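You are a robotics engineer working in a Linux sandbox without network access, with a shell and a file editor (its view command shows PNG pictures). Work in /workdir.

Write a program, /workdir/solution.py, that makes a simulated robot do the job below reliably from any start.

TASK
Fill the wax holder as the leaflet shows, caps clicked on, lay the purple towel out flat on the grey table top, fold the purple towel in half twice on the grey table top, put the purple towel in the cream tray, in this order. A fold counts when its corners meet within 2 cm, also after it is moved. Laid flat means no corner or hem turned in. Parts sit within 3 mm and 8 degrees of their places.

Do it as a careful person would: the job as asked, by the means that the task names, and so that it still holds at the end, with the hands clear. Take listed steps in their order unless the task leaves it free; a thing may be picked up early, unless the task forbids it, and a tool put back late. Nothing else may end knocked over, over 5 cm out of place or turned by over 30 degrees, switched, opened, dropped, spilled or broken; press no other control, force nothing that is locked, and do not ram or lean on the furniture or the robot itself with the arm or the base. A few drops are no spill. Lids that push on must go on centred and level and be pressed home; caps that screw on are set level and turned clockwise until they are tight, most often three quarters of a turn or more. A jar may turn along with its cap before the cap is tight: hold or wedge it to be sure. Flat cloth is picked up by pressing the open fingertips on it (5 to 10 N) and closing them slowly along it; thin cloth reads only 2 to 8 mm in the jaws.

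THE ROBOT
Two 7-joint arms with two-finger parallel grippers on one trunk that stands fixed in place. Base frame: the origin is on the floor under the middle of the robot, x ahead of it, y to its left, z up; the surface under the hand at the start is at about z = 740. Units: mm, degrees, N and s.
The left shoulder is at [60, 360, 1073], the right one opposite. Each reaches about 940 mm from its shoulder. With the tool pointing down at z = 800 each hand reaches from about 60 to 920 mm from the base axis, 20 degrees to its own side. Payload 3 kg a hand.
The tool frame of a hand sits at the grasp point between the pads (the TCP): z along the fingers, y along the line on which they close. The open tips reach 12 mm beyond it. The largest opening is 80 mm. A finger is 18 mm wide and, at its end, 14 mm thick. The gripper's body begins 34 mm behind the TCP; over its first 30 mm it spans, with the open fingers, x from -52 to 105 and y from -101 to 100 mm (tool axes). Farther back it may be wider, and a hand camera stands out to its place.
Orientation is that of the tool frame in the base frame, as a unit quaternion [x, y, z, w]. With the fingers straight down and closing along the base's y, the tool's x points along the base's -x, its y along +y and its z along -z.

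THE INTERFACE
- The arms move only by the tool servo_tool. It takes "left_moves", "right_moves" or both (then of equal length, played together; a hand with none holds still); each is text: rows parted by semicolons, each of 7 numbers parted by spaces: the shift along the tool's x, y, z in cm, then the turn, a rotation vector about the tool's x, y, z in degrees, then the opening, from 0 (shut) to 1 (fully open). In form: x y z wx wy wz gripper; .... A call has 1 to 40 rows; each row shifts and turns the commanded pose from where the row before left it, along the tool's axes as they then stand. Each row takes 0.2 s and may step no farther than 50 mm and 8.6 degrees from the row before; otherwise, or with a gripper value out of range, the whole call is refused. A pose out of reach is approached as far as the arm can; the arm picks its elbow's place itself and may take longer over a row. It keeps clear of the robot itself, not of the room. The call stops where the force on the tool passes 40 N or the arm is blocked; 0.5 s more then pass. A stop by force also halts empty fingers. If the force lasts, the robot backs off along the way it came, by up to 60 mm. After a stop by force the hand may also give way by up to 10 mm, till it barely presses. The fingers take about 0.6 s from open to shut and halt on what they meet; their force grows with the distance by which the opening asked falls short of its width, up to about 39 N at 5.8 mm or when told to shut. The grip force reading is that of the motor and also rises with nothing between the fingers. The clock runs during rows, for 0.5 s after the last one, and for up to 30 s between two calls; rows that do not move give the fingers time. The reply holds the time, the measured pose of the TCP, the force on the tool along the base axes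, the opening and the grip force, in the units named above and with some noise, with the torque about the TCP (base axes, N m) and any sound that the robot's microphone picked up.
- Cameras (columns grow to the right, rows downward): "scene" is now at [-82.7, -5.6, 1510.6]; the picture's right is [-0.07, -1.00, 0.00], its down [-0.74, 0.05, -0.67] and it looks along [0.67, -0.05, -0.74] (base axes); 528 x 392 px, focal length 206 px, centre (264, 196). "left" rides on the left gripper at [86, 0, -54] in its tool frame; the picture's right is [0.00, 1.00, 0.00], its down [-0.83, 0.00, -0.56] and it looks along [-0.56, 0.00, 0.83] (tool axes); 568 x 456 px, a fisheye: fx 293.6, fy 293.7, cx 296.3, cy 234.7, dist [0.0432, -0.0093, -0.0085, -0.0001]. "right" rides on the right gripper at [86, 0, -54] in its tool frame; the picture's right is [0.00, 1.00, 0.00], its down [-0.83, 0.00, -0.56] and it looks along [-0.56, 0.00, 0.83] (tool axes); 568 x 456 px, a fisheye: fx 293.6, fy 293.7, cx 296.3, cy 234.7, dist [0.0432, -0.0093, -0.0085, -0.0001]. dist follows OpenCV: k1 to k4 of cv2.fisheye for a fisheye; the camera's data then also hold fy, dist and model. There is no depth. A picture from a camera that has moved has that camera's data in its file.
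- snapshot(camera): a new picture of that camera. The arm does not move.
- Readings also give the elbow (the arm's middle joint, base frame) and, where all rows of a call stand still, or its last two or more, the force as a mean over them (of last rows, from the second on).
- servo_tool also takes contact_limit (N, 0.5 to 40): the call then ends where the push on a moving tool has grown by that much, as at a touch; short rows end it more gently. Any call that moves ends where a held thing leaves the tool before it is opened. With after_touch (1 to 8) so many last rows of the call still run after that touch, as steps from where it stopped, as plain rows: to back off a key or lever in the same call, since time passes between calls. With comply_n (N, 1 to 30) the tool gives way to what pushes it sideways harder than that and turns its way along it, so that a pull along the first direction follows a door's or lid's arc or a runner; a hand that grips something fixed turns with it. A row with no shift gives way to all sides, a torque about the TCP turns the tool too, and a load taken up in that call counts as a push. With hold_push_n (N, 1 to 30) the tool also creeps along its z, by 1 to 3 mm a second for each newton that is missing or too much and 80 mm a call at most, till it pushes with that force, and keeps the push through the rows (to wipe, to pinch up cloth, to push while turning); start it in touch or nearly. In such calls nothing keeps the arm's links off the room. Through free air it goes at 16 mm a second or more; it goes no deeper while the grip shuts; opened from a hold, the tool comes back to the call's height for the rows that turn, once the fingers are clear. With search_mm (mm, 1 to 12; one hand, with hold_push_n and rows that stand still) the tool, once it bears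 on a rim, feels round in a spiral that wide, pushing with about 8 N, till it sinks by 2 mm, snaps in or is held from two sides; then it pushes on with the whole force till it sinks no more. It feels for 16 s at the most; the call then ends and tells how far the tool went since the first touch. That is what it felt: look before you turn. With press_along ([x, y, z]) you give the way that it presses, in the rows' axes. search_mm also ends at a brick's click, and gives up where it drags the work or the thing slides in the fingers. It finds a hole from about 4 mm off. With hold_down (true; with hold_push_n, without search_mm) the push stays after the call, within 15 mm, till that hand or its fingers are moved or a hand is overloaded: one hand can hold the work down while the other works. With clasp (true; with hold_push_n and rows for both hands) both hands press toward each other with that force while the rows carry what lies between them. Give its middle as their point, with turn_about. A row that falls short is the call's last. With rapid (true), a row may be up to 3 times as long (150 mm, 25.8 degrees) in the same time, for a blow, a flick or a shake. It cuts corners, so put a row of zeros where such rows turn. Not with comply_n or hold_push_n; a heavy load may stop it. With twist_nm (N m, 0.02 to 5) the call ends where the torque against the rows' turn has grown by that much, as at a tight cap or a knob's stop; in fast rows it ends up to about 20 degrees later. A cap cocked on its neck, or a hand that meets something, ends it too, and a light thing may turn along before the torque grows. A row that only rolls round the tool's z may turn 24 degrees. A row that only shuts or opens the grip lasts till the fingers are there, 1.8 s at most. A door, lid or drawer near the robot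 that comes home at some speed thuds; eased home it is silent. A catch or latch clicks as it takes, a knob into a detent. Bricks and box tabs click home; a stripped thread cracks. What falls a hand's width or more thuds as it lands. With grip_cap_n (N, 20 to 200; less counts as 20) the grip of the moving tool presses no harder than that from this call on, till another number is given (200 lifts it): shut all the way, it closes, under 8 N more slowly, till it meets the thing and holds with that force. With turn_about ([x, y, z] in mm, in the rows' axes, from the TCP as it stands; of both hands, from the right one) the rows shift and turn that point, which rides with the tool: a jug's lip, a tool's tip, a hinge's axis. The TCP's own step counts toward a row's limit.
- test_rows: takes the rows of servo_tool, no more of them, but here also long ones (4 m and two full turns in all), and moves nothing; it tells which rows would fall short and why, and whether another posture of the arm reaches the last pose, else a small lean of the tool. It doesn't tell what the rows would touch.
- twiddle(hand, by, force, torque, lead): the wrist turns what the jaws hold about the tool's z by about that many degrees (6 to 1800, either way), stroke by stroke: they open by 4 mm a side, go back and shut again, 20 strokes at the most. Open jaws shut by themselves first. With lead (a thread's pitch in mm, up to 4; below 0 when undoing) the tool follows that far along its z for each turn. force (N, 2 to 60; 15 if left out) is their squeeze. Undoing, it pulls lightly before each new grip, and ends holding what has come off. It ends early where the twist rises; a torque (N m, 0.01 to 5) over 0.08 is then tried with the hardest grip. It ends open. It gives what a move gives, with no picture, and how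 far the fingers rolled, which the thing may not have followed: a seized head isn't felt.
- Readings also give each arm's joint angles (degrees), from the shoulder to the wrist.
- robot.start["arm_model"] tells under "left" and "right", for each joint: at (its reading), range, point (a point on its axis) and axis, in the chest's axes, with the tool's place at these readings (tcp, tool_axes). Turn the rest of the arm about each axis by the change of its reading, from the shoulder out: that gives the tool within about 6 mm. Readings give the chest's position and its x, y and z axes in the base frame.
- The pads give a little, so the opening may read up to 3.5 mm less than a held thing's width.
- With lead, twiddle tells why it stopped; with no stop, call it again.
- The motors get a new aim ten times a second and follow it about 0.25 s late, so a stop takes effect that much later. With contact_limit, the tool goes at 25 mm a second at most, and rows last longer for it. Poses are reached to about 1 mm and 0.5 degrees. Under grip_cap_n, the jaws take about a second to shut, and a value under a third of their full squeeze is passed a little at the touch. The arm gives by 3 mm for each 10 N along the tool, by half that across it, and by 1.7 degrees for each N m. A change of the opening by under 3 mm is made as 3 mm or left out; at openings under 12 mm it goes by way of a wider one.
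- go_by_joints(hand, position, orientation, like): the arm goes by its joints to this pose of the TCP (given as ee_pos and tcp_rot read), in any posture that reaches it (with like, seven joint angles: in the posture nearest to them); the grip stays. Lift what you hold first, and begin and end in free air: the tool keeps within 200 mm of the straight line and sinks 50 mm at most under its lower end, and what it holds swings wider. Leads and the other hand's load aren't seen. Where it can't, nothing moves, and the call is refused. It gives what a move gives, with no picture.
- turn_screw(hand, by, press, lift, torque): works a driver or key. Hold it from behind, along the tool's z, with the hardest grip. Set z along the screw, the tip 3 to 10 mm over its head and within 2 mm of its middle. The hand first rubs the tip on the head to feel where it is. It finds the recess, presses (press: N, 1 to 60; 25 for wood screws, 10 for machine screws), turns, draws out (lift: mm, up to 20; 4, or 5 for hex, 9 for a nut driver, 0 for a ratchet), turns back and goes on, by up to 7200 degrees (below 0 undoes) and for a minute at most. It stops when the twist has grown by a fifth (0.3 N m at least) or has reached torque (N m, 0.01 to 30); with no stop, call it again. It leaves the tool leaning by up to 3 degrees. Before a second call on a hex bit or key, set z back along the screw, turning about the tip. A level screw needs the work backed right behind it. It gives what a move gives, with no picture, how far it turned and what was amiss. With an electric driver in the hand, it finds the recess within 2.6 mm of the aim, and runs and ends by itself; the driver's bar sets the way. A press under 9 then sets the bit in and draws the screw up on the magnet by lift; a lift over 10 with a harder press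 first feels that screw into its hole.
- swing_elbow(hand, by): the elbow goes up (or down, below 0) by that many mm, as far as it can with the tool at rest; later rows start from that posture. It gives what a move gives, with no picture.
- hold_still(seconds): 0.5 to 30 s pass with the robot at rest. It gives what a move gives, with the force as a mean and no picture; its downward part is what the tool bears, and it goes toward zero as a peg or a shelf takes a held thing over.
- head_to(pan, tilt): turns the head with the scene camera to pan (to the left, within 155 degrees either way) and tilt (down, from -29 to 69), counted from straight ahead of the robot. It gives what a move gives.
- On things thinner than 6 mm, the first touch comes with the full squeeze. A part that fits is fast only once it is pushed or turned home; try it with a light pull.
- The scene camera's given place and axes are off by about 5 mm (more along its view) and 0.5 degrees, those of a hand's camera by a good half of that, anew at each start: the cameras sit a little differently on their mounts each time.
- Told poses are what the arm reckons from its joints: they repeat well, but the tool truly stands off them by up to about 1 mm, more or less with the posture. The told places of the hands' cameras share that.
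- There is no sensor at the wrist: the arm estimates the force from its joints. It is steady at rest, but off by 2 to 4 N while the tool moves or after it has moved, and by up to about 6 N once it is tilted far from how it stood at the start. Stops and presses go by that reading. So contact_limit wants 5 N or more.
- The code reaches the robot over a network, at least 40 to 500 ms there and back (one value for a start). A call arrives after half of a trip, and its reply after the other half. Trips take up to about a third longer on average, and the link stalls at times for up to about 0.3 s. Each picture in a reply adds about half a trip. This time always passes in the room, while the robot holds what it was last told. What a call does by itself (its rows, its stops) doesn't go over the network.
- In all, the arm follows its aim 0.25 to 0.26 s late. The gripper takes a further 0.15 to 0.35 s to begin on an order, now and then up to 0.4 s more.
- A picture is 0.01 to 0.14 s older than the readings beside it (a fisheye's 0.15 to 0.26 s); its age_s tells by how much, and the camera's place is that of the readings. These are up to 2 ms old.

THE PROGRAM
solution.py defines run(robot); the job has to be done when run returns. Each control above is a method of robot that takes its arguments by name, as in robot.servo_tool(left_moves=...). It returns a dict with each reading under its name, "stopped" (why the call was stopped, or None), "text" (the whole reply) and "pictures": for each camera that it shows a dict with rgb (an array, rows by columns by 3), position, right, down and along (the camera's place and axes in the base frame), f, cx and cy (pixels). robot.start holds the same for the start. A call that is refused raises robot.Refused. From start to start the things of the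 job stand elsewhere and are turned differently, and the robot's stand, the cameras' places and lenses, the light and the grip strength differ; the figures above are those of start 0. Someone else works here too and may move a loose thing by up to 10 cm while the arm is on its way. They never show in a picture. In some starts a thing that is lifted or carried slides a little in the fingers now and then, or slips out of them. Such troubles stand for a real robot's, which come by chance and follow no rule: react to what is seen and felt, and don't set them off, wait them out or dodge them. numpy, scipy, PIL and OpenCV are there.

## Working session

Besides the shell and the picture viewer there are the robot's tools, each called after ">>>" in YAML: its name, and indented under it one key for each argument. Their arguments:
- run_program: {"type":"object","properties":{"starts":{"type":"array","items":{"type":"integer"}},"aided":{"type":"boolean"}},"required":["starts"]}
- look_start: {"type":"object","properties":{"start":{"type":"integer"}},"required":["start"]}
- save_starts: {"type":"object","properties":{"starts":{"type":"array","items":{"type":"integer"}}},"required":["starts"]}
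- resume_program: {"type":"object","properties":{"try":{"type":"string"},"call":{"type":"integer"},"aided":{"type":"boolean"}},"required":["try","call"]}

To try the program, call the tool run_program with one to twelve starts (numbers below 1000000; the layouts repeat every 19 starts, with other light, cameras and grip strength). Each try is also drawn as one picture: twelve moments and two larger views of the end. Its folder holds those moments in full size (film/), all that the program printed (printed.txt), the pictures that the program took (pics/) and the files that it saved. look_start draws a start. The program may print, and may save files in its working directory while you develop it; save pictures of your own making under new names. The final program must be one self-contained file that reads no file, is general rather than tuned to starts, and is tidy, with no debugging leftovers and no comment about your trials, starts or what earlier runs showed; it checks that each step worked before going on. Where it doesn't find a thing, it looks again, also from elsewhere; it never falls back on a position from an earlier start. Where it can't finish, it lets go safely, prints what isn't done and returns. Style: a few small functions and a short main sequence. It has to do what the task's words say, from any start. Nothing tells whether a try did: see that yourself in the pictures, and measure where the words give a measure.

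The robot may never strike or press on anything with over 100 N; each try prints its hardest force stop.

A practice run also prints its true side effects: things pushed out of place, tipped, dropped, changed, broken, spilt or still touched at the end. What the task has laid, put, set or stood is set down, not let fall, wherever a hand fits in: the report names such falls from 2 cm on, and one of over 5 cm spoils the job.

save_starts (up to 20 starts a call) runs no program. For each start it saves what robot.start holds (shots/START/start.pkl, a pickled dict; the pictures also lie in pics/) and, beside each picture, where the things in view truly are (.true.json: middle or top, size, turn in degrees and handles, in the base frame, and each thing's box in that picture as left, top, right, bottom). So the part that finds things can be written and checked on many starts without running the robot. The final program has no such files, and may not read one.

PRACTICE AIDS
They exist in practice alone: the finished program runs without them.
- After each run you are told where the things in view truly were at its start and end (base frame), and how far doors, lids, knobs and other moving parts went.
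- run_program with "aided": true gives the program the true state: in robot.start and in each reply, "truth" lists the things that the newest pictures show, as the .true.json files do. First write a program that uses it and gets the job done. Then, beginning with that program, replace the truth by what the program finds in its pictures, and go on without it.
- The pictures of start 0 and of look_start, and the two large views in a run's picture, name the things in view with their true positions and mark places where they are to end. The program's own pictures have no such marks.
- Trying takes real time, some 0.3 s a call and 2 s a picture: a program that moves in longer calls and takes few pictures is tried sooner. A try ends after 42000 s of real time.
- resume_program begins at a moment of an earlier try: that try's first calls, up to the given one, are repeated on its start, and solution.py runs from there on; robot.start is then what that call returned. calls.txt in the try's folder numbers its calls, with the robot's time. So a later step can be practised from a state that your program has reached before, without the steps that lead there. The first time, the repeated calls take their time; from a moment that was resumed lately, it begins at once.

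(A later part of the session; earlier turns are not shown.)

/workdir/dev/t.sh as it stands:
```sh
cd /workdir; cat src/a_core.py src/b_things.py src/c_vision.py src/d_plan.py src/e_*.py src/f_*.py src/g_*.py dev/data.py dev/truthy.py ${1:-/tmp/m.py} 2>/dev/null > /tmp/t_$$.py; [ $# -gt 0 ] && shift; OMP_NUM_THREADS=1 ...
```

```bash
cd /workdir && cat src/f_sight.py src/f_towel.py
```

```text
# ---------------------------------------------------------------- seeing the towel

TOWEL_LENGTH, TOWEL_WIDTH = 409.0, 296.0
Tip = namedtuple("Tip", "doubt index point outward")


def towel_outline(views, middle, height):
    """The towel's outline at a height above the table, counter-clockwise, a point for each millimetre."""
    grid = middle + 1.5 * np.stack(np.mgrid[-260:260, -260:260], -1)
    cloth = np.full(grid.shape[:2], 2.0)
    for view in views:
        pixels, seen = view.level_plane(grid, height)
        cloth = np.where(seen, np.minimum(cloth, sample(view.likeness("purple"), pixels)), cloth)
    points = largest_patch(ndimage.binary_closing((cloth > 0.5) & (cloth < 2), iterations=2), grid)
    if len(points) < 100:
        raise Surprise("the towel is not in view")
    points = ndimage.gaussian_filter1d(points, 1.2, axis=0, mode="wrap")
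    points = points[::int(np.sign(cv2.contourArea(points.astype(np.float32), oriented=True)))]
    run = np.r_[0, np.cumsum(np.linalg.norm(np.diff(points, axis=0), axis=1))]
    return np.stack([np.interp(np.arange(run[-1] + 1), run, column) for column in points.T], 1)


def tip_at(outline, index):
    """Judge a point of an outline as a corner of the towel: two straight hems that meet about square."""
    hems = [np.take(outline, index + way * np.arange(6, 40), 0, mode="wrap") - outline[index] for way in (1, -1)]
    doubt, runs = 0, []
    for hem in hems:
        run = unit(hem[17:].mean(0) - hem[:17].mean(0))
        aside = hem @ [run[1], -run[0]]
        doubt, runs = doubt + 4 * aside.std() + 2 * abs(aside.mean()), runs + [run]
    angle = (heading(runs[1]) - heading(runs[0])) % 360
    return Tip(doubt + max(0.6 * (angle - 90), 0.2 * (85 - angle), 0), index, outline[index], -unit(runs[0] + runs[1]))


def tips_of(outline):
    """The places where an outline may show a corner of the towel."""
    tips = [tip_at(outline, index) for index in range(len(outline))]
    doubts = np.array([tip.doubt for tip in tips])
    return [tips[i] for i in np.flatnonzero(doubts == ndimage.minimum_filter1d(doubts, 51, mode="wrap")) if doubts[i] < 50]


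def bulk_at(views, tip):
    """How much the cloth at a tip stands up from the table, as a fold does and a corner doesn't."""
    inward = [about("z", turn).apply(at(-tip.outward, 0))[:2] for turn in (-20, 0, 20)]
    spots = np.concatenate([tip.point + depth * np.array(inward) for depth in range(8, 33, 6)])
    high, low = ([view.project(np.insert(spots, 2, TABLE + height, axis=1)) for view in views] for height in (35, 5))
    filled = np.min([sample(view.likeness("purple"), pixels) for view, pixels in zip(views, high)], axis=0)
    shades = [np.log(sample(view.soft, pixels).sum(1) + 1) for view, pixels in zip(views, low)]
    return filled.mean() + 1.5 * (shades[0] - shades[-1]).std()


def corners_in(outline):
    """Where the edges of about a rectangle meet: near left, near right, far right, far left.

    The edges are read a little way from the corners, which may be bent up.
    """
    turn, corners = about("z", wrap(cv2.minAreaRect(outline.astype(np.float32))[2], 90)).as_matrix()[:2, :2], []
    for signs in ([-1, 1], [-1, -1], [1, -1], [1, 1]):
        points = outline @ turn * signs
        tip = points[points.sum(1).argmax()]
        on_edge = (tip - points < 20) & (abs(tip - points - 38) < 14)[:, ::-1]
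        corner = [np.median([tip[axis], *points[on_edge[:, axis], axis]]) for axis in (0, 1)]
        corners.append(turn @ np.multiply(corner, signs))
    return np.array(corners)


def sides_of(corners):
    """The lengths of the near, right, far and left sides."""
    return np.linalg.norm(np.roll(corners, -1, 0) - corners, axis=1)


def ahead_of(corners):
    return unit(corners[2:].sum(0) - corners[:2].sum(0))


def doubt_at(outline, point):
    return tip_at(outline, np.linalg.norm(outline - point, axis=1).argmin()).doubt


def area_of(outline):
    """The share of the whole towel that an outline takes in."""
    return cv2.contourArea(outline.astype(np.float32)) / TOWEL_LENGTH / TOWEL_WIDTH


def lies_flat(outline):
    """Whether an outline is that of the whole towel, long side ahead, with no corner or hem turned in."""
    corners = corners_in(outline)
    return (area_of(outline) > 0.975 and max(doubt_at(outline, corner) for corner in corners) < 25
            and np.allclose(sides_of(corners), [TOWEL_WIDTH - 2, TOWEL_LENGTH + 3] * 2, atol=17))


# ---------------------------------------------------------------- handling the towel

AHEAD, ACROSS = np.eye(3)[:2]
PINCH_LEVEL = TABLE + 15
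TRAY_HALF, TRAY_FLOOR = (117.5, 137.5), 4
# The course that lays the hanging towel toward the robot: how far ahead of the near hem's place, and how high.
COURSE = [(440, 1180), (440, 1155), (300, 1050), (185, 950), (97, 850), (60, 795), (40, 768)]
Corner = namedtuple("Corner", "hand tip hem")


def leaning(hand, pos, rot, most=55):
    """A pose of the tool, leant ahead or back as little as lets the arm reach it with ease."""
    poses = [(abs(angle), Pose(pos, about("y", angle) * rot)) for angle in sorted(range(-most, most + 1, 5), key=abs)]
    return min(poses, key=lambda pose: 1.5 * pose[0] + strain(hand, pose[1]))[1]


def lane_of(bench):
    """The right and left bounds of the free stretch of table between the tray and the holder."""
    return bench.tray.apply(TRAY.skin)[:, 1].max(), bench.holder.apply(HOLDER.skin)[:, 1].min()


def tray_frame(bench):
    """The tray's frame, with x to the right, where the folded towel's open side goes, and y ahead, where its hems go."""
    return bench.tray * standing(0, 0, -90, 0)


def from_tray(bench, points):
    return tray_frame(bench).inv().apply(np.insert(points, 2, TABLE, axis=1))[:, :2]


def within_rim(bench, points):
    """How far points lie inside the tray's rim."""
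    return (TRAY_HALF - abs(from_tray(bench, points))).min(1)


def leaflet_foot(bench, y):
    """How far ahead the towel can lie at a place in the lane."""
    ends = bench.leaflet.apply(LEAFLET.solids[0].corners[[2, 1]])
    return np.interp([y - TOWEL_WIDTH / 2, y + TOWEL_WIDTH / 2], ends[:, 1], ends[:, 0]).min()


def far_limit(bench, y):
    """How far ahead the upright hands can work at a place in the lane."""
    return min(745, leaflet_foot(bench, y) - 105)


def towel_place(bench):
    """Where the middle of the flat towel's near hem is to lie, for the hands to work on it most easily."""
    right, left = lane_of(bench)
    spaces, options = [bench.space(hand=hand) for hand in SIDE], []
    for y in np.arange(right + 155, max(left - 150, right + 160), 8):
        x, far = min(max(bench.corner[0] + 20, 300), leaflet_foot(bench, y) - TOWEL_LENGTH - 3), far_limit(bench, y)
        costs = [space.cost(Pose(np.array([ahead, y + side * 125, z]), facing(-90 * side)), 50)
                 for space, side in zip(spaces, SIDE.values())
                 for ahead, z in ((x + 15, 760), (x + 60, 795), (x + 100, 850), (far - 90, 850), (far - 35, 772))]
        options.append((np.minimum(costs, 200).sum() + abs(y) / 5 + max(0, right + 195 - y), x, y))
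    return np.array(min(options)[1:])


def carry(bench, ways, **limits):
    """Move hands that hold the towel."""
    arrived = bench.rig.move(ways, **{"step": 18, **limits})
    if not all(bench.rig.holds(hand) for hand in ways):
        raise Surprise("the towel slipped out")
    return arrived


def look_down(bench):
    """The views of both hands from above the towel."""
    rig, above = bench.rig, at(np.clip(bench.towel, [400, -330], [720, 250]), 1000)

    def hover():
        rig.move({hand: [Way(at(rig.pos(hand), max(rig.pos(hand)[2], 950))),
                         Way(*leaning(hand, above + 110 * side * ACROSS, facing(-90 * side, -10)), 80)]
                  for hand, side in SIDE.items()})

    hover()
    for hand in SIDE:
        if rig.wound(hand, 70):
            bench.park(hand)
            hover()
    return [rig.look(hand) for hand in SIDE]


def overlook(bench, height=4):
    """Find the towel's outline at a height above the table."""
    for _ in range(3):
        middle, bench.views = bench.towel, look_down(bench)
        outline = towel_outline(bench.views, middle, height)
        bench.towel = (outline.min(0) + outline.max(0)) / 2
        if np.linalg.norm(bench.towel - middle) < 70:
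            break
    return outline


def release(bench, hands, opening, onward=np.zeros(3)):
    """Open the jaws, the trailing finger at rest, and leave upward, brushing the hem onward."""
    rig = bench.rig
    stops = np.add([(0, 0), (0, 0), (0, 0), (0, 12), (40, 20), (40, 85)], [opening / 2, 0])
    rig.move({hand: [Way(*leaning(hand, rig.pos(hand) + by * onward + lift * UP, rig.rot(hand), 20 * (lift > 0)), opening)
                     for by, lift in stops] for hand in hands}, step=20)


def slide(bench, starts, ways):
    """Press on the cloth with the open fingertips and slide it over the table."""
    rig, hands = bench.rig, list(starts)
    if rig.move({hand: [Way(*start.raised(130), 80), Way(*start.raised(20))] for hand, start in starts.items()}):
        rig.move({hand: [Way(*start)] for hand, start in starts.items()}, step=5, contact_limit=6)
        rig.stay(hands, rows=4, hold_push_n=4)
        rig.move({hand: [Way(at(way.pos, rig.pos(hand)[2]), way.rot) for way in ways[hand]] for hand in hands},
                 step=12, turn=6, hold_push_n=4)
        release(bench, hands, 80)


def pinch(bench, tools, opening, outward=None):
    """Press the open fingertips on the cloth and shut them along it; tell whether all hands hold it.

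    Where a finger comes to stand on a heap, the hand leans till the outward one is down on the table.
    """
    rig, hands = bench.rig, list(tools)
    if not rig.move({hand: [Way(*tool.raised(70), opening), Way(*tool.raised(30))] for hand, tool in tools.items()}):
        return False
    rig.move({hand: [Way(*tool)] for hand, tool in tools.items()}, step=5, contact_limit=10)
    rig.stay(hands, rows=4, hold_push_n=7)
    for hand, tool in tools.items():
        heap = min(18, rig.pos(hand)[2] - tool.pos[2])
        if outward is not None and heap > 3:
            lean = np.degrees((heap + 2) / opening) * np.sign(tool.rot.apply(ACROSS)[:2] @ outward)
            rig.move({hand: [Way(rig.pos(hand) - 0.3 * heap * UP, tool.rot * about("x", lean))]}, turn=4)
            rig.stay([hand], rows=4, hold_push_n=7)
    rig.stay(hands, 0, hold_push_n=7)
    rig.move({hand: [Way(at(tool.pos, rig.pos(hand)[2] + 22))] for hand, tool in tools.items()}, step=10)
    rig.stay(hands, 0)
    if all(map(rig.holds, hands)):
        return True
    release(bench, hands, opening)


def corner_pinch(tip, turn, tilt):
    """The pose of the tool at a corner, turned from its bisector toward one of the hems."""
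    inward = heading(tip.outward) + 180
    return Pose(at(tip.point, PINCH_LEVEL) + about("z", inward + turn / 4).apply([29, 0, 0]), facing(inward + turn, tilt))


def corner_pinches(bench, hand, tip, hem):
    """Turns and tilts with which a hand can take a corner, the best first; hem is 1 or -1 for the hem to close across."""
    space, options = bench.space(hand=hand), []
    for turn, tilt in product((-60, -45, -30, 30, 45, 60), range(-30, 41, 10)):
        cost = space.cost(corner_pinch(tip, turn, tilt).raised(4), 60)
        options.append((cost + abs(tilt) + 2 * min(abs(turn + 45 * hem), 50), turn, tilt))
    return ranked(options)


def choose_corners(bench, outline, tried):
    """The likeliest two corners of a short hem, the far one first; failing that, one corner to draw the towel out by.

    What was tried before on a towel that lay much the same way counts for less.
    """
    options, corners = [], {hand: [] for hand in SIDE}
    for tip in tips_of(outline):
        doubt = tip.doubt + 16 * bulk_at(bench.views, tip) + 30 * (tip.point[0] < bench.corner[0])
        for hand, hem in product(SIDE, (1, -1)):
            for cost, _, _ in corner_pinches(bench, hand, tip, hem)[:1]:
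                corners[hand].append((doubt + cost / 12, Corner(hand, tip, hem)))
                options.append((doubt + cost / 12 + 65, [Corner(hand, tip, hem)]))
    for (one, left), (other, right) in product(*corners.values()):
        length, span = left.hem * (right.tip.index - left.tip.index) % len(outline), left.tip.point - right.tip.point
        if left.hem != right.hem and np.linalg.norm(span) > 170 and span[1] > -0.2 * abs(span[0]):
            misfit = max((length - 295) / 5, (275 - length) / 8, 0)
            options.append((one + other + misfit + 4 * right.hem, [left, right][::1 if span[0] > 0 else -1]))

    def mark(chosen):
        return np.r_[np.mean([corner.tip.point for corner in chosen], axis=0), 100 * len(chosen), 1000 * area_of(outline)]

    options = [(cost + 30 * sum(np.allclose(mark(chosen), old, atol=40) for old in tried), chosen) for cost, chosen in options]
    if not options:
        raise Surprise("the towel can't be reached")
    tried.append(mark(ranked(options)[0][1]))
    return ranked(options)[0][1]


def approach(rig, hand, tool):
    return [Way(at(rig.pos(hand), 915)), Way(at(tool.pos, 915), tool.rot, 52), Way(at(tool.pos, 840)), Way(*tool)]


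def clear_pinch(bench, hand, tip, hem, among):
    """The first of the best pinches at a corner that the arm reaches, with room to spare beside the other arm."""
    rig = bench.rig
    spare = 25 * rig.holds(OTHER[hand]) * SIDE[OTHER[hand]] * ACROSS
    for _, *grip in corner_pinches(bench, hand, tip, hem)[:among]:
        tool = corner_pinch(tip, *grip)
        if rig.can(hand, approach(rig, hand, Pose(tool.pos + spare, tool.rot))):
            return grip


def take_corner(bench, hand, tip, hem):
    """Pinch a corner, with a fresh close look before each try."""
    rig = bench.rig
    for opening in (52, 58, 46):
        grip = clear_pinch(bench, hand, tip, hem, 15)
        if grip is None or not rig.move({hand: approach(rig, hand, corner_pinch(tip, *grip))[:-1]}):
            break
        tips = tips_of(towel_outline([rig.look(hand)], tip.point, 6))
        again = min(tips, key=lambda one: one.doubt + np.linalg.norm(one.point - tip.point) / 2, default=None)
        if again is None or np.linalg.norm(again.point - tip.point) > 55:
            break
        tip, swing = again, wrap(heading(again.outward) - heading(tip.outward))
        tool = corner_pinch(tip, grip[0] - swing + np.clip(swing, -15, 15), grip[1])
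        if gap(fingers(opening), tool.inv().apply(bench.space(hand=hand).obstacles)) < 3:
            break
        if pinch(bench, {hand: tool}, opening, tip.outward):
            return
    raise Surprise("the towel's corner can't be taken")


def make_room(bench, corner):
    """Swing and lean the hand that holds one corner aside, as far as the other hand needs for the next."""
    hand, pivot = OTHER[corner.hand], at(corner.tip.point, 805)
    needed = corner_pinch(corner.tip, *corner_pinches(bench, *corner)[0][1:])
    hem, space = 0.95 * (at(bench.rig.pos(hand), 805) - pivot), bench.space(hand=hand)
    for swing in (0, 15, 30, 50, 75):
        swung, options = about("z", np.clip(wrap(90 * SIDE[hand] - heading(hem)), -swing, swing)).apply(hem), []
        for twist, lean in product((-25, 0, 25), (0, 12, 24)):
            aside = leaning(hand, pivot + swung, about("x", -lean * SIDE[hand]) * facing(heading(-swung) + twist), 20)
            room = min(gap(BODY, needed.raised(by).inv().apply(aside.apply(HAND.skin))) for by in (0, 80, 160))
            options.append((space.cost(aside, 20) + abs(lean - min(swing, 24)) / 2 + 3 * max(0, 45 - room), aside))
        for cost, aside in ranked(options)[:1]:
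            if cost < 60 + swing and carry(bench, {hand: [Way(*aside)]}) and clear_pinch(bench, *corner, 3):
                return


def take_corners(bench, corners):
    bench.park(OTHER[corners[0].hand])
    take_corner(bench, *corners[0])
    for corner in corners[1:]:
        make_room(bench, corner)
        take_corner(bench, *corner)


def take_off_tray(bench, outline):
    """Pinch a towel that has come to lie on the tray, well away from the rim."""
    contour = outline.astype(np.float32)
    spots = bench.towel + np.mgrid[-150:151:15, -150:151:15].reshape(2, -1).T
    inside = np.array([cv2.pointPolygonTest(contour, tuple(spot), True) for spot in spots])
    spot = spots[np.argmax(np.minimum(inside, abs(within_rim(bench, spots)) - 45))]
    bench.use("right")
    tool = Pose(at(spot, PINCH_LEVEL + 4), facing(90))
    if bench.rig.move({"right": approach(bench.rig, "right", tool)[:-1]}):
        pinch(bench, {"right": tool}, 60)


def draw_nearer(bench, outline):
    """Slide a spread towel whose best corners lie too far ahead toward the robot; tell whether that was needed."""
    corners = corners_in(outline)
    near_flaw, _, far_flaw, _ = abs(sides_of(corners) - TOWEL_WIDTH) + [
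        doubt_at(outline, corners[i]) + doubt_at(outline, corners[i - 3]) for i in range(4)]
    y = corners[2:, 1].mean()
    by = corners[2:, 0].max() - far_limit(bench, y) - 35
    if by < 15 or far_flaw > min(45, near_flaw - 15) or area_of(outline) < 0.6:
        return False
    starts = {hand: Pose(np.array([far_limit(bench, y) - 5, y + 85 * side, PINCH_LEVEL]), facing(-90 * side))
              for hand, side in SIDE.items()}
    slide(bench, starts, {hand: [Way(start.pos - by * AHEAD)] for hand, start in starts.items()})
    return True


def abreast(hands, x, y, z, span):
    """Ways that hold the towel's corners side by side, with the jaws across the hem, as far ahead as they reach."""
    ways = {hand: Way(*leaning(hand, np.array([x, y + SIDE[hand] * span / 2, z]), facing(-90 * SIDE[hand])))
            for hand in hands}
    if x > 700 and max(strain(hand, way) for hand, way in ways.items()) > 28:
        return abreast(hands, x - 10, y, z, span)
    return ways


def in_step(stops):
    """Each hand's ways, from a list of stops for the hands together."""
    return {hand: [stop[hand] for stop in stops] for hand in stops[0]}


def hang(bench, hands):
    """Lift the held corners till the towel hangs, and stretch the hem between them; return the hands' span."""
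    rig, y, span = bench.rig, bench.place[1], 190 * (len(hands) - 1)
    x = np.clip(bench.place[0] + 200, 500, 620)
    lifted, ends = {hand: Way(at(rig.pos(hand), 900), rig.rot(hand)) for hand in hands}, abreast(hands, x, y, 1180, span)
    half = {hand: path(hand, lifted[hand], [ends[hand]], np.inf, np.inf, 2)[0] for hand in hands}
    middle = np.mean([way.pos for way in half.values()], axis=0)
    half = {hand: Way(middle + max(span / 2, np.linalg.norm(way.pos - middle)) * unit(way.pos - middle), way.rot)
            for hand, way in half.items()}
    close = np.linalg.norm(lifted[hands[0]].pos - lifted[hands[-1]].pos) < span - 20
    if carry(bench, in_step([lifted, half]), **{"contact_limit": 15} if close else {}) and carry(bench, in_step([ends])) and span:
        carry(bench, in_step([abreast(hands, x, y, 1180, 290)]), step=2, contact_limit=5)
        span = rig.pos("left")[1] - rig.pos("right")[1] - 6
    return span


def lay_down(bench):
    """Lay what the hands hold of the towel at its place, drawing it toward the robot."""
    for _ in SIDE:
        hands = [hand for hand in SIDE if bench.rig.holds(hand)]
        if not hands:
            return
        x, y = bench.place
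        with looking_again():
            if len(hands) == 1:
                bench.park(OTHER[hands[0]])
            span = hang(bench, hands)
            stops = [abreast(hands, min(x + ahead, 945 if span else 860), y, z, span) for ahead, z in COURSE]
            if not (carry(bench, in_step(stops), step=15) or carry(bench, in_step(stops[-3:]))):
                carry(bench, {hand: [Way(at(bench.rig.pos(hand), 790))] for hand in hands})
            release(bench, hands, 26, -AHEAD)
            bench.towel = np.array([x + TOWEL_LENGTH / 2, y])


def lay_flat(bench):
    """Lay the towel out, again if need be, till it is flat; return its outline."""
    tried = []
    for _ in range(22):
        with looking_again():
            outline = overlook(bench)
            if lies_flat(outline):
                return outline
            if within_rim(bench, outline).max() > 12:
                take_off_tray(bench, outline)
            else:
                outline = overlook(bench) if draw_nearer(bench, outline) else outline
                take_corners(bench, choose_corners(bench, outline, tried))
        lay_down(bench)
    raise Failed("the towel does not lie flat")
```

```bash
cd /workdir && cp -r src bak/src_101 && cat src/*.py > solution.py && python3 -c "import solution" && sh dev/t.sh dev/dry.py | tail -5; python3 -c "
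for s in [306,307,308,309,310,311,312,313,314,315,316,317,318,319,320,321,322,323,324]: print(s, s%19, end='; ')"
```

```text
dry ok 106
dry ok 107
306 2; 307 3; 308 4; 309 5; 310 6; 311 7; 312 8; 313 9; 314 10; 315 11; 316 12; 317 13; 318 14; 319 15; 320 16; 321 17; 322 18; 323 0; 324 1; 
```

>>> run_program:
  starts: [306,316,311,318]

```text
start 306: the program ran to its end; ended at 1073 s after 541 calls; force stops 0; side effects: none; picture: runs/101_start306/film.png
truly, at the start (base frame, mm): wooden holder middle [316.0, 310.0, 757.0], turned -102.0 degrees; yellow wax cartridge middle [580.0, 12.0, 800.0], turned -19.0 degrees; pink wax cartridge middle [520.0, 346.0, 800.0], turned 45.0 degrees; green oil bottle middle [302.0, 458.0, 788.0], turned 22.0 degrees; blue talc shaker middle [502.0, 137.0, 780.0], turned 127.0 degrees; cartridge cap middle [447.0, 420.0, 753.0], turned -33.0 degrees; cartridge cap middle [296.0, 116.0, 753.0], turned -75.0 degrees; talc cap middle [617.0, 130.0, 748.0], turned -87.0 degrees; purple towel middle [391.0, -99.0, 769.0], its own corners [[330.0, -164.0, 743.0], [423.0, -90.0, 743.0], [477.0, 33.0, 752.0], [260.0, -73.0, 750.0]], 26% lying open; grey table top top [560.0, -50.0, 740.0], turned -90.0 degrees; cream tray inside top [365.0, -385.0, 744.0], turned -90.0 degrees; waxing leaflet middle [789.0, 75.0, 873.0], turned -94.0 degrees; cream tray middle [365.0, -385.0, 754.0], turned -90.0 degrees
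truly, at the end (base frame, mm): wooden holder middle [316.0, 311.0, 757.0], turned -102.0 degrees; yellow wax cartridge middle [355.0, 340.0, 806.0], turned -102.0 degrees; pink wax cartridge middle [340.0, 267.0, 806.0], turned 78.0 degrees; green oil bottle middle [299.0, 352.0, 794.0], turned 4.0 degrees; blue talc shaker middle [284.0, 282.0, 786.0], turned 21.0 degrees; cartridge cap middle [340.0, 267.0, 859.0], turned -102.0 degrees; cartridge cap middle [355.0, 340.0, 859.0], turned 78.0 degrees; talc cap middle [284.0, 282.0, 825.0], turned -85.0 degrees; purple towel middle [365.0, -428.0, 756.0], its own corners [[462.0, -491.0, 747.0], [462.0, -480.0, 777.0], [465.0, -498.0, 756.0], [465.0, -498.0, 750.0]], 25% lying open; grey table top top [560.0, -50.0, 740.0], turned -90.0 degrees; cream tray inside top [364.0, -387.0, 744.0], turned -90.0 degrees; cream tray middle [364.0, -387.0, 754.0], turned -90.0 degrees
looking again: the oil bottle is not where it was
done

start 316: the program ran to its end; ended at 1177 s after 537 calls; force stops 2, the hardest at 40 N; side effects: none; picture: runs/101_start316/film.png
truly, at the start (base frame, mm): wooden holder middle [448.0, 165.0, 757.0], turned -1.0 degrees; yellow wax cartridge middle [567.0, 313.0, 800.0], turned -175.0 degrees; pink wax cartridge middle [760.0, 365.0, 800.0], turned -33.0 degrees; green oil bottle middle [639.0, 441.0, 788.0], turned -133.0 degrees; blue talc shaker middle [692.0, 276.0, 780.0], turned -173.0 degrees; cartridge cap middle [809.0, 297.0, 753.0], turned 166.0 degrees; cartridge cap middle [625.0, 125.0, 753.0], turned -76.0 degrees; talc cap middle [446.0, 298.0, 748.0], turned 98.0 degrees; purple towel middle [500.0, -66.0, 769.0], its own corners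 [[436.0, -130.0, 743.0], [536.0, -70.0, 744.0], [603.0, 44.0, 754.0], [366.0, -45.0, 743.0]], 27% lying open; grey table top top [660.0, -50.0, 740.0], turned -90.0 degrees; cream tray inside top [465.0, -385.0, 744.0], turned -90.0 degrees; cream tray middle [465.0, -385.0, 754.0], turned -90.0 degrees; waxing leaflet middle [808.0, 13.0, 873.0], turned -91.0 degrees
truly, at the end (base frame, mm): wooden holder middle [448.0, 165.0, 757.0], turned -1.0 degrees; yellow wax cartridge middle [412.0, 197.0, 806.0], turned 179.0 degrees; pink wax cartridge middle [485.0, 197.0, 806.0], turned 179.0 degrees; green oil bottle middle [412.0, 139.0, 794.0], turned 171.0 degrees; blue talc shaker middle [484.0, 138.0, 786.0], turned -85.0 degrees; cartridge cap middle [412.0, 197.0, 859.0], turned 179.0 degrees; cartridge cap middle [485.0, 197.0, 859.0], turned -1.0 degrees; talc cap middle [484.0, 138.0, 825.0], turned 128.0 degrees; purple towel middle [465.0, -429.0, 756.0], its own corners [[563.0, -497.0, 750.0], [563.0, -497.0, 756.0], [562.0, -487.0, 775.0], [563.0, -489.0, 747.0]], 25% lying open; grey table top top [660.0, -50.0, 740.0], turned -90.0 degrees; cream tray inside top [465.0, -385.0, 744.0], turned -90.0 degrees; cream tray middle [465.0, -385.0, 754.0], turned -90.0 degrees
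looking again: the hand did not arrive
looking again: the part slipped out
done

start 311: the program ran to its end; ended at 948 s after 438 calls; force stops 0; side effects: none; picture: runs/101_start311/film.png
truly, at the start (base frame, mm): wooden holder middle [638.0, 472.0, 757.0], turned -167.0 degrees; yellow wax cartridge middle [511.0, 270.0, 800.0], turned -77.0 degrees; pink wax cartridge middle [659.0, 192.0, 800.0], turned -125.0 degrees; green oil bottle middle [852.0, 309.0, 788.0], turned -42.0 degrees; blue talc shaker middle [593.0, 312.0, 780.0], turned 118.0 degrees; cartridge cap middle [702.0, 127.0, 753.0], turned -168.0 degrees; cartridge cap middle [799.0, 241.0, 753.0], turned -105.0 degrees; talc cap middle [775.0, 166.0, 748.0], turned 130.0 degrees; purple towel middle [713.0, -76.0, 768.0], its own corners [[629.0, -116.0, 743.0], [746.0, -85.0, 743.0], [847.0, 23.0, 748.0], [601.0, -16.0, 745.0]], 27% lying open; grey table top top [860.0, -50.0, 740.0], turned -90.0 degrees; cream tray inside top [665.0, -385.0, 744.0], turned -90.0 degrees; cream tray middle [665.0, -385.0, 754.0], turned -90.0 degrees
truly, at the end (base frame, mm): wooden holder middle [638.0, 472.0, 757.0], turned -167.0 degrees; yellow wax cartridge middle [681.0, 450.0, 806.0], turned 14.0 degrees; pink wax cartridge middle [610.0, 433.0, 806.0], turned 13.0 degrees; green oil bottle middle [668.0, 506.0, 794.0], turned -101.0 degrees; blue talc shaker middle [599.0, 489.0, 786.0], turned 8.0 degrees; cartridge cap middle [597.0, 263.0, 753.0], turned -137.0 degrees; cartridge cap middle [866.0, 174.0, 751.0], turned 159.0 degrees; talc cap middle [599.0, 489.0, 825.0], turned -161.0 degrees; purple towel middle [713.0, -76.0, 768.0], its own corners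 [[629.0, -116.0, 743.0], [746.0, -85.0, 743.0], [847.0, 23.0, 748.0], [601.0, -16.0, 745.0]], 27% lying open; grey table top top [860.0, -50.0, 740.0], turned -90.0 degrees; cream tray inside top [665.0, -385.0, 744.0], turned -90.0 degrees; cream tray middle [665.0, -385.0, 754.0], turned -90.0 degrees
looking again: the part slipped out
looking again: the cartridge cap is not where it was
looking again: the cartridge cap is not where it was
looking again: the part slipped out
looking again: the part slipped out
the cartridge cap can't be reached; not done: fill the wax holder; lay out and fold the towel and put it in the tray

start 318: the program ran to its end; ended at 1065 s after 558 calls; force stops 0; side effects: none; picture: runs/101_start318/film.png
truly, at the start (base frame, mm): wooden holder middle [586.0, 277.0, 757.0], turned 114.0 degrees; yellow wax cartridge middle [762.0, 263.0, 800.0], turned -47.0 degrees; pink wax cartridge middle [824.0, 201.0, 800.0], turned -55.0 degrees; green oil bottle middle [738.0, 435.0, 788.0], turned -162.0 degrees; blue talc shaker middle [825.0, 86.0, 780.0], turned 164.0 degrees; cartridge cap middle [727.0, 370.0, 753.0], turned -108.0 degrees; cartridge cap middle [829.0, 363.0, 753.0], turned 154.0 degrees; talc cap middle [831.0, 450.0, 748.0], turned -161.0 degrees; purple towel middle [686.0, -42.0, 771.0], its own corners [[611.0, -94.0, 743.0], [719.0, -42.0, 744.0], [796.0, 65.0, 756.0], [555.0, -4.0, 745.0]], 26% lying open; grey table top top [810.0, 0.0, 740.0], turned -90.0 degrees; cream tray inside top [615.0, -335.0, 744.0], turned -90.0 degrees; cream tray middle [615.0, -335.0, 754.0], turned -90.0 degrees
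truly, at the end (base frame, mm): wooden holder middle [587.0, 277.0, 757.0], turned 114.0 degrees; yellow wax cartridge middle [572.0, 232.0, 806.0], turned -66.0 degrees; pink wax cartridge middle [543.0, 298.0, 806.0], turned -66.0 degrees; green oil bottle middle [625.0, 253.0, 794.0], turned 85.0 degrees; blue talc shaker middle [597.0, 320.0, 786.0], turned 85.0 degrees; cartridge cap middle [543.0, 298.0, 859.0], turned -66.0 degrees; cartridge cap middle [572.0, 232.0, 859.0], turned 114.0 degrees; talc cap middle [597.0, 320.0, 825.0], turned 113.0 degrees; purple towel middle [647.0, -370.0, 755.0], its own corners [[746.0, -433.0, 750.0], [741.0, -431.0, 768.0], [742.0, -447.0, 759.0], [743.0, -446.0, 753.0]], 26% lying open; grey table top top [810.0, 0.0, 740.0], turned -90.0 degrees; cream tray inside top [615.0, -335.0, 744.0], turned -90.0 degrees; cream tray middle [615.0, -335.0, 754.0], turned -90.0 degrees
looking again: the part slipped out
done
```

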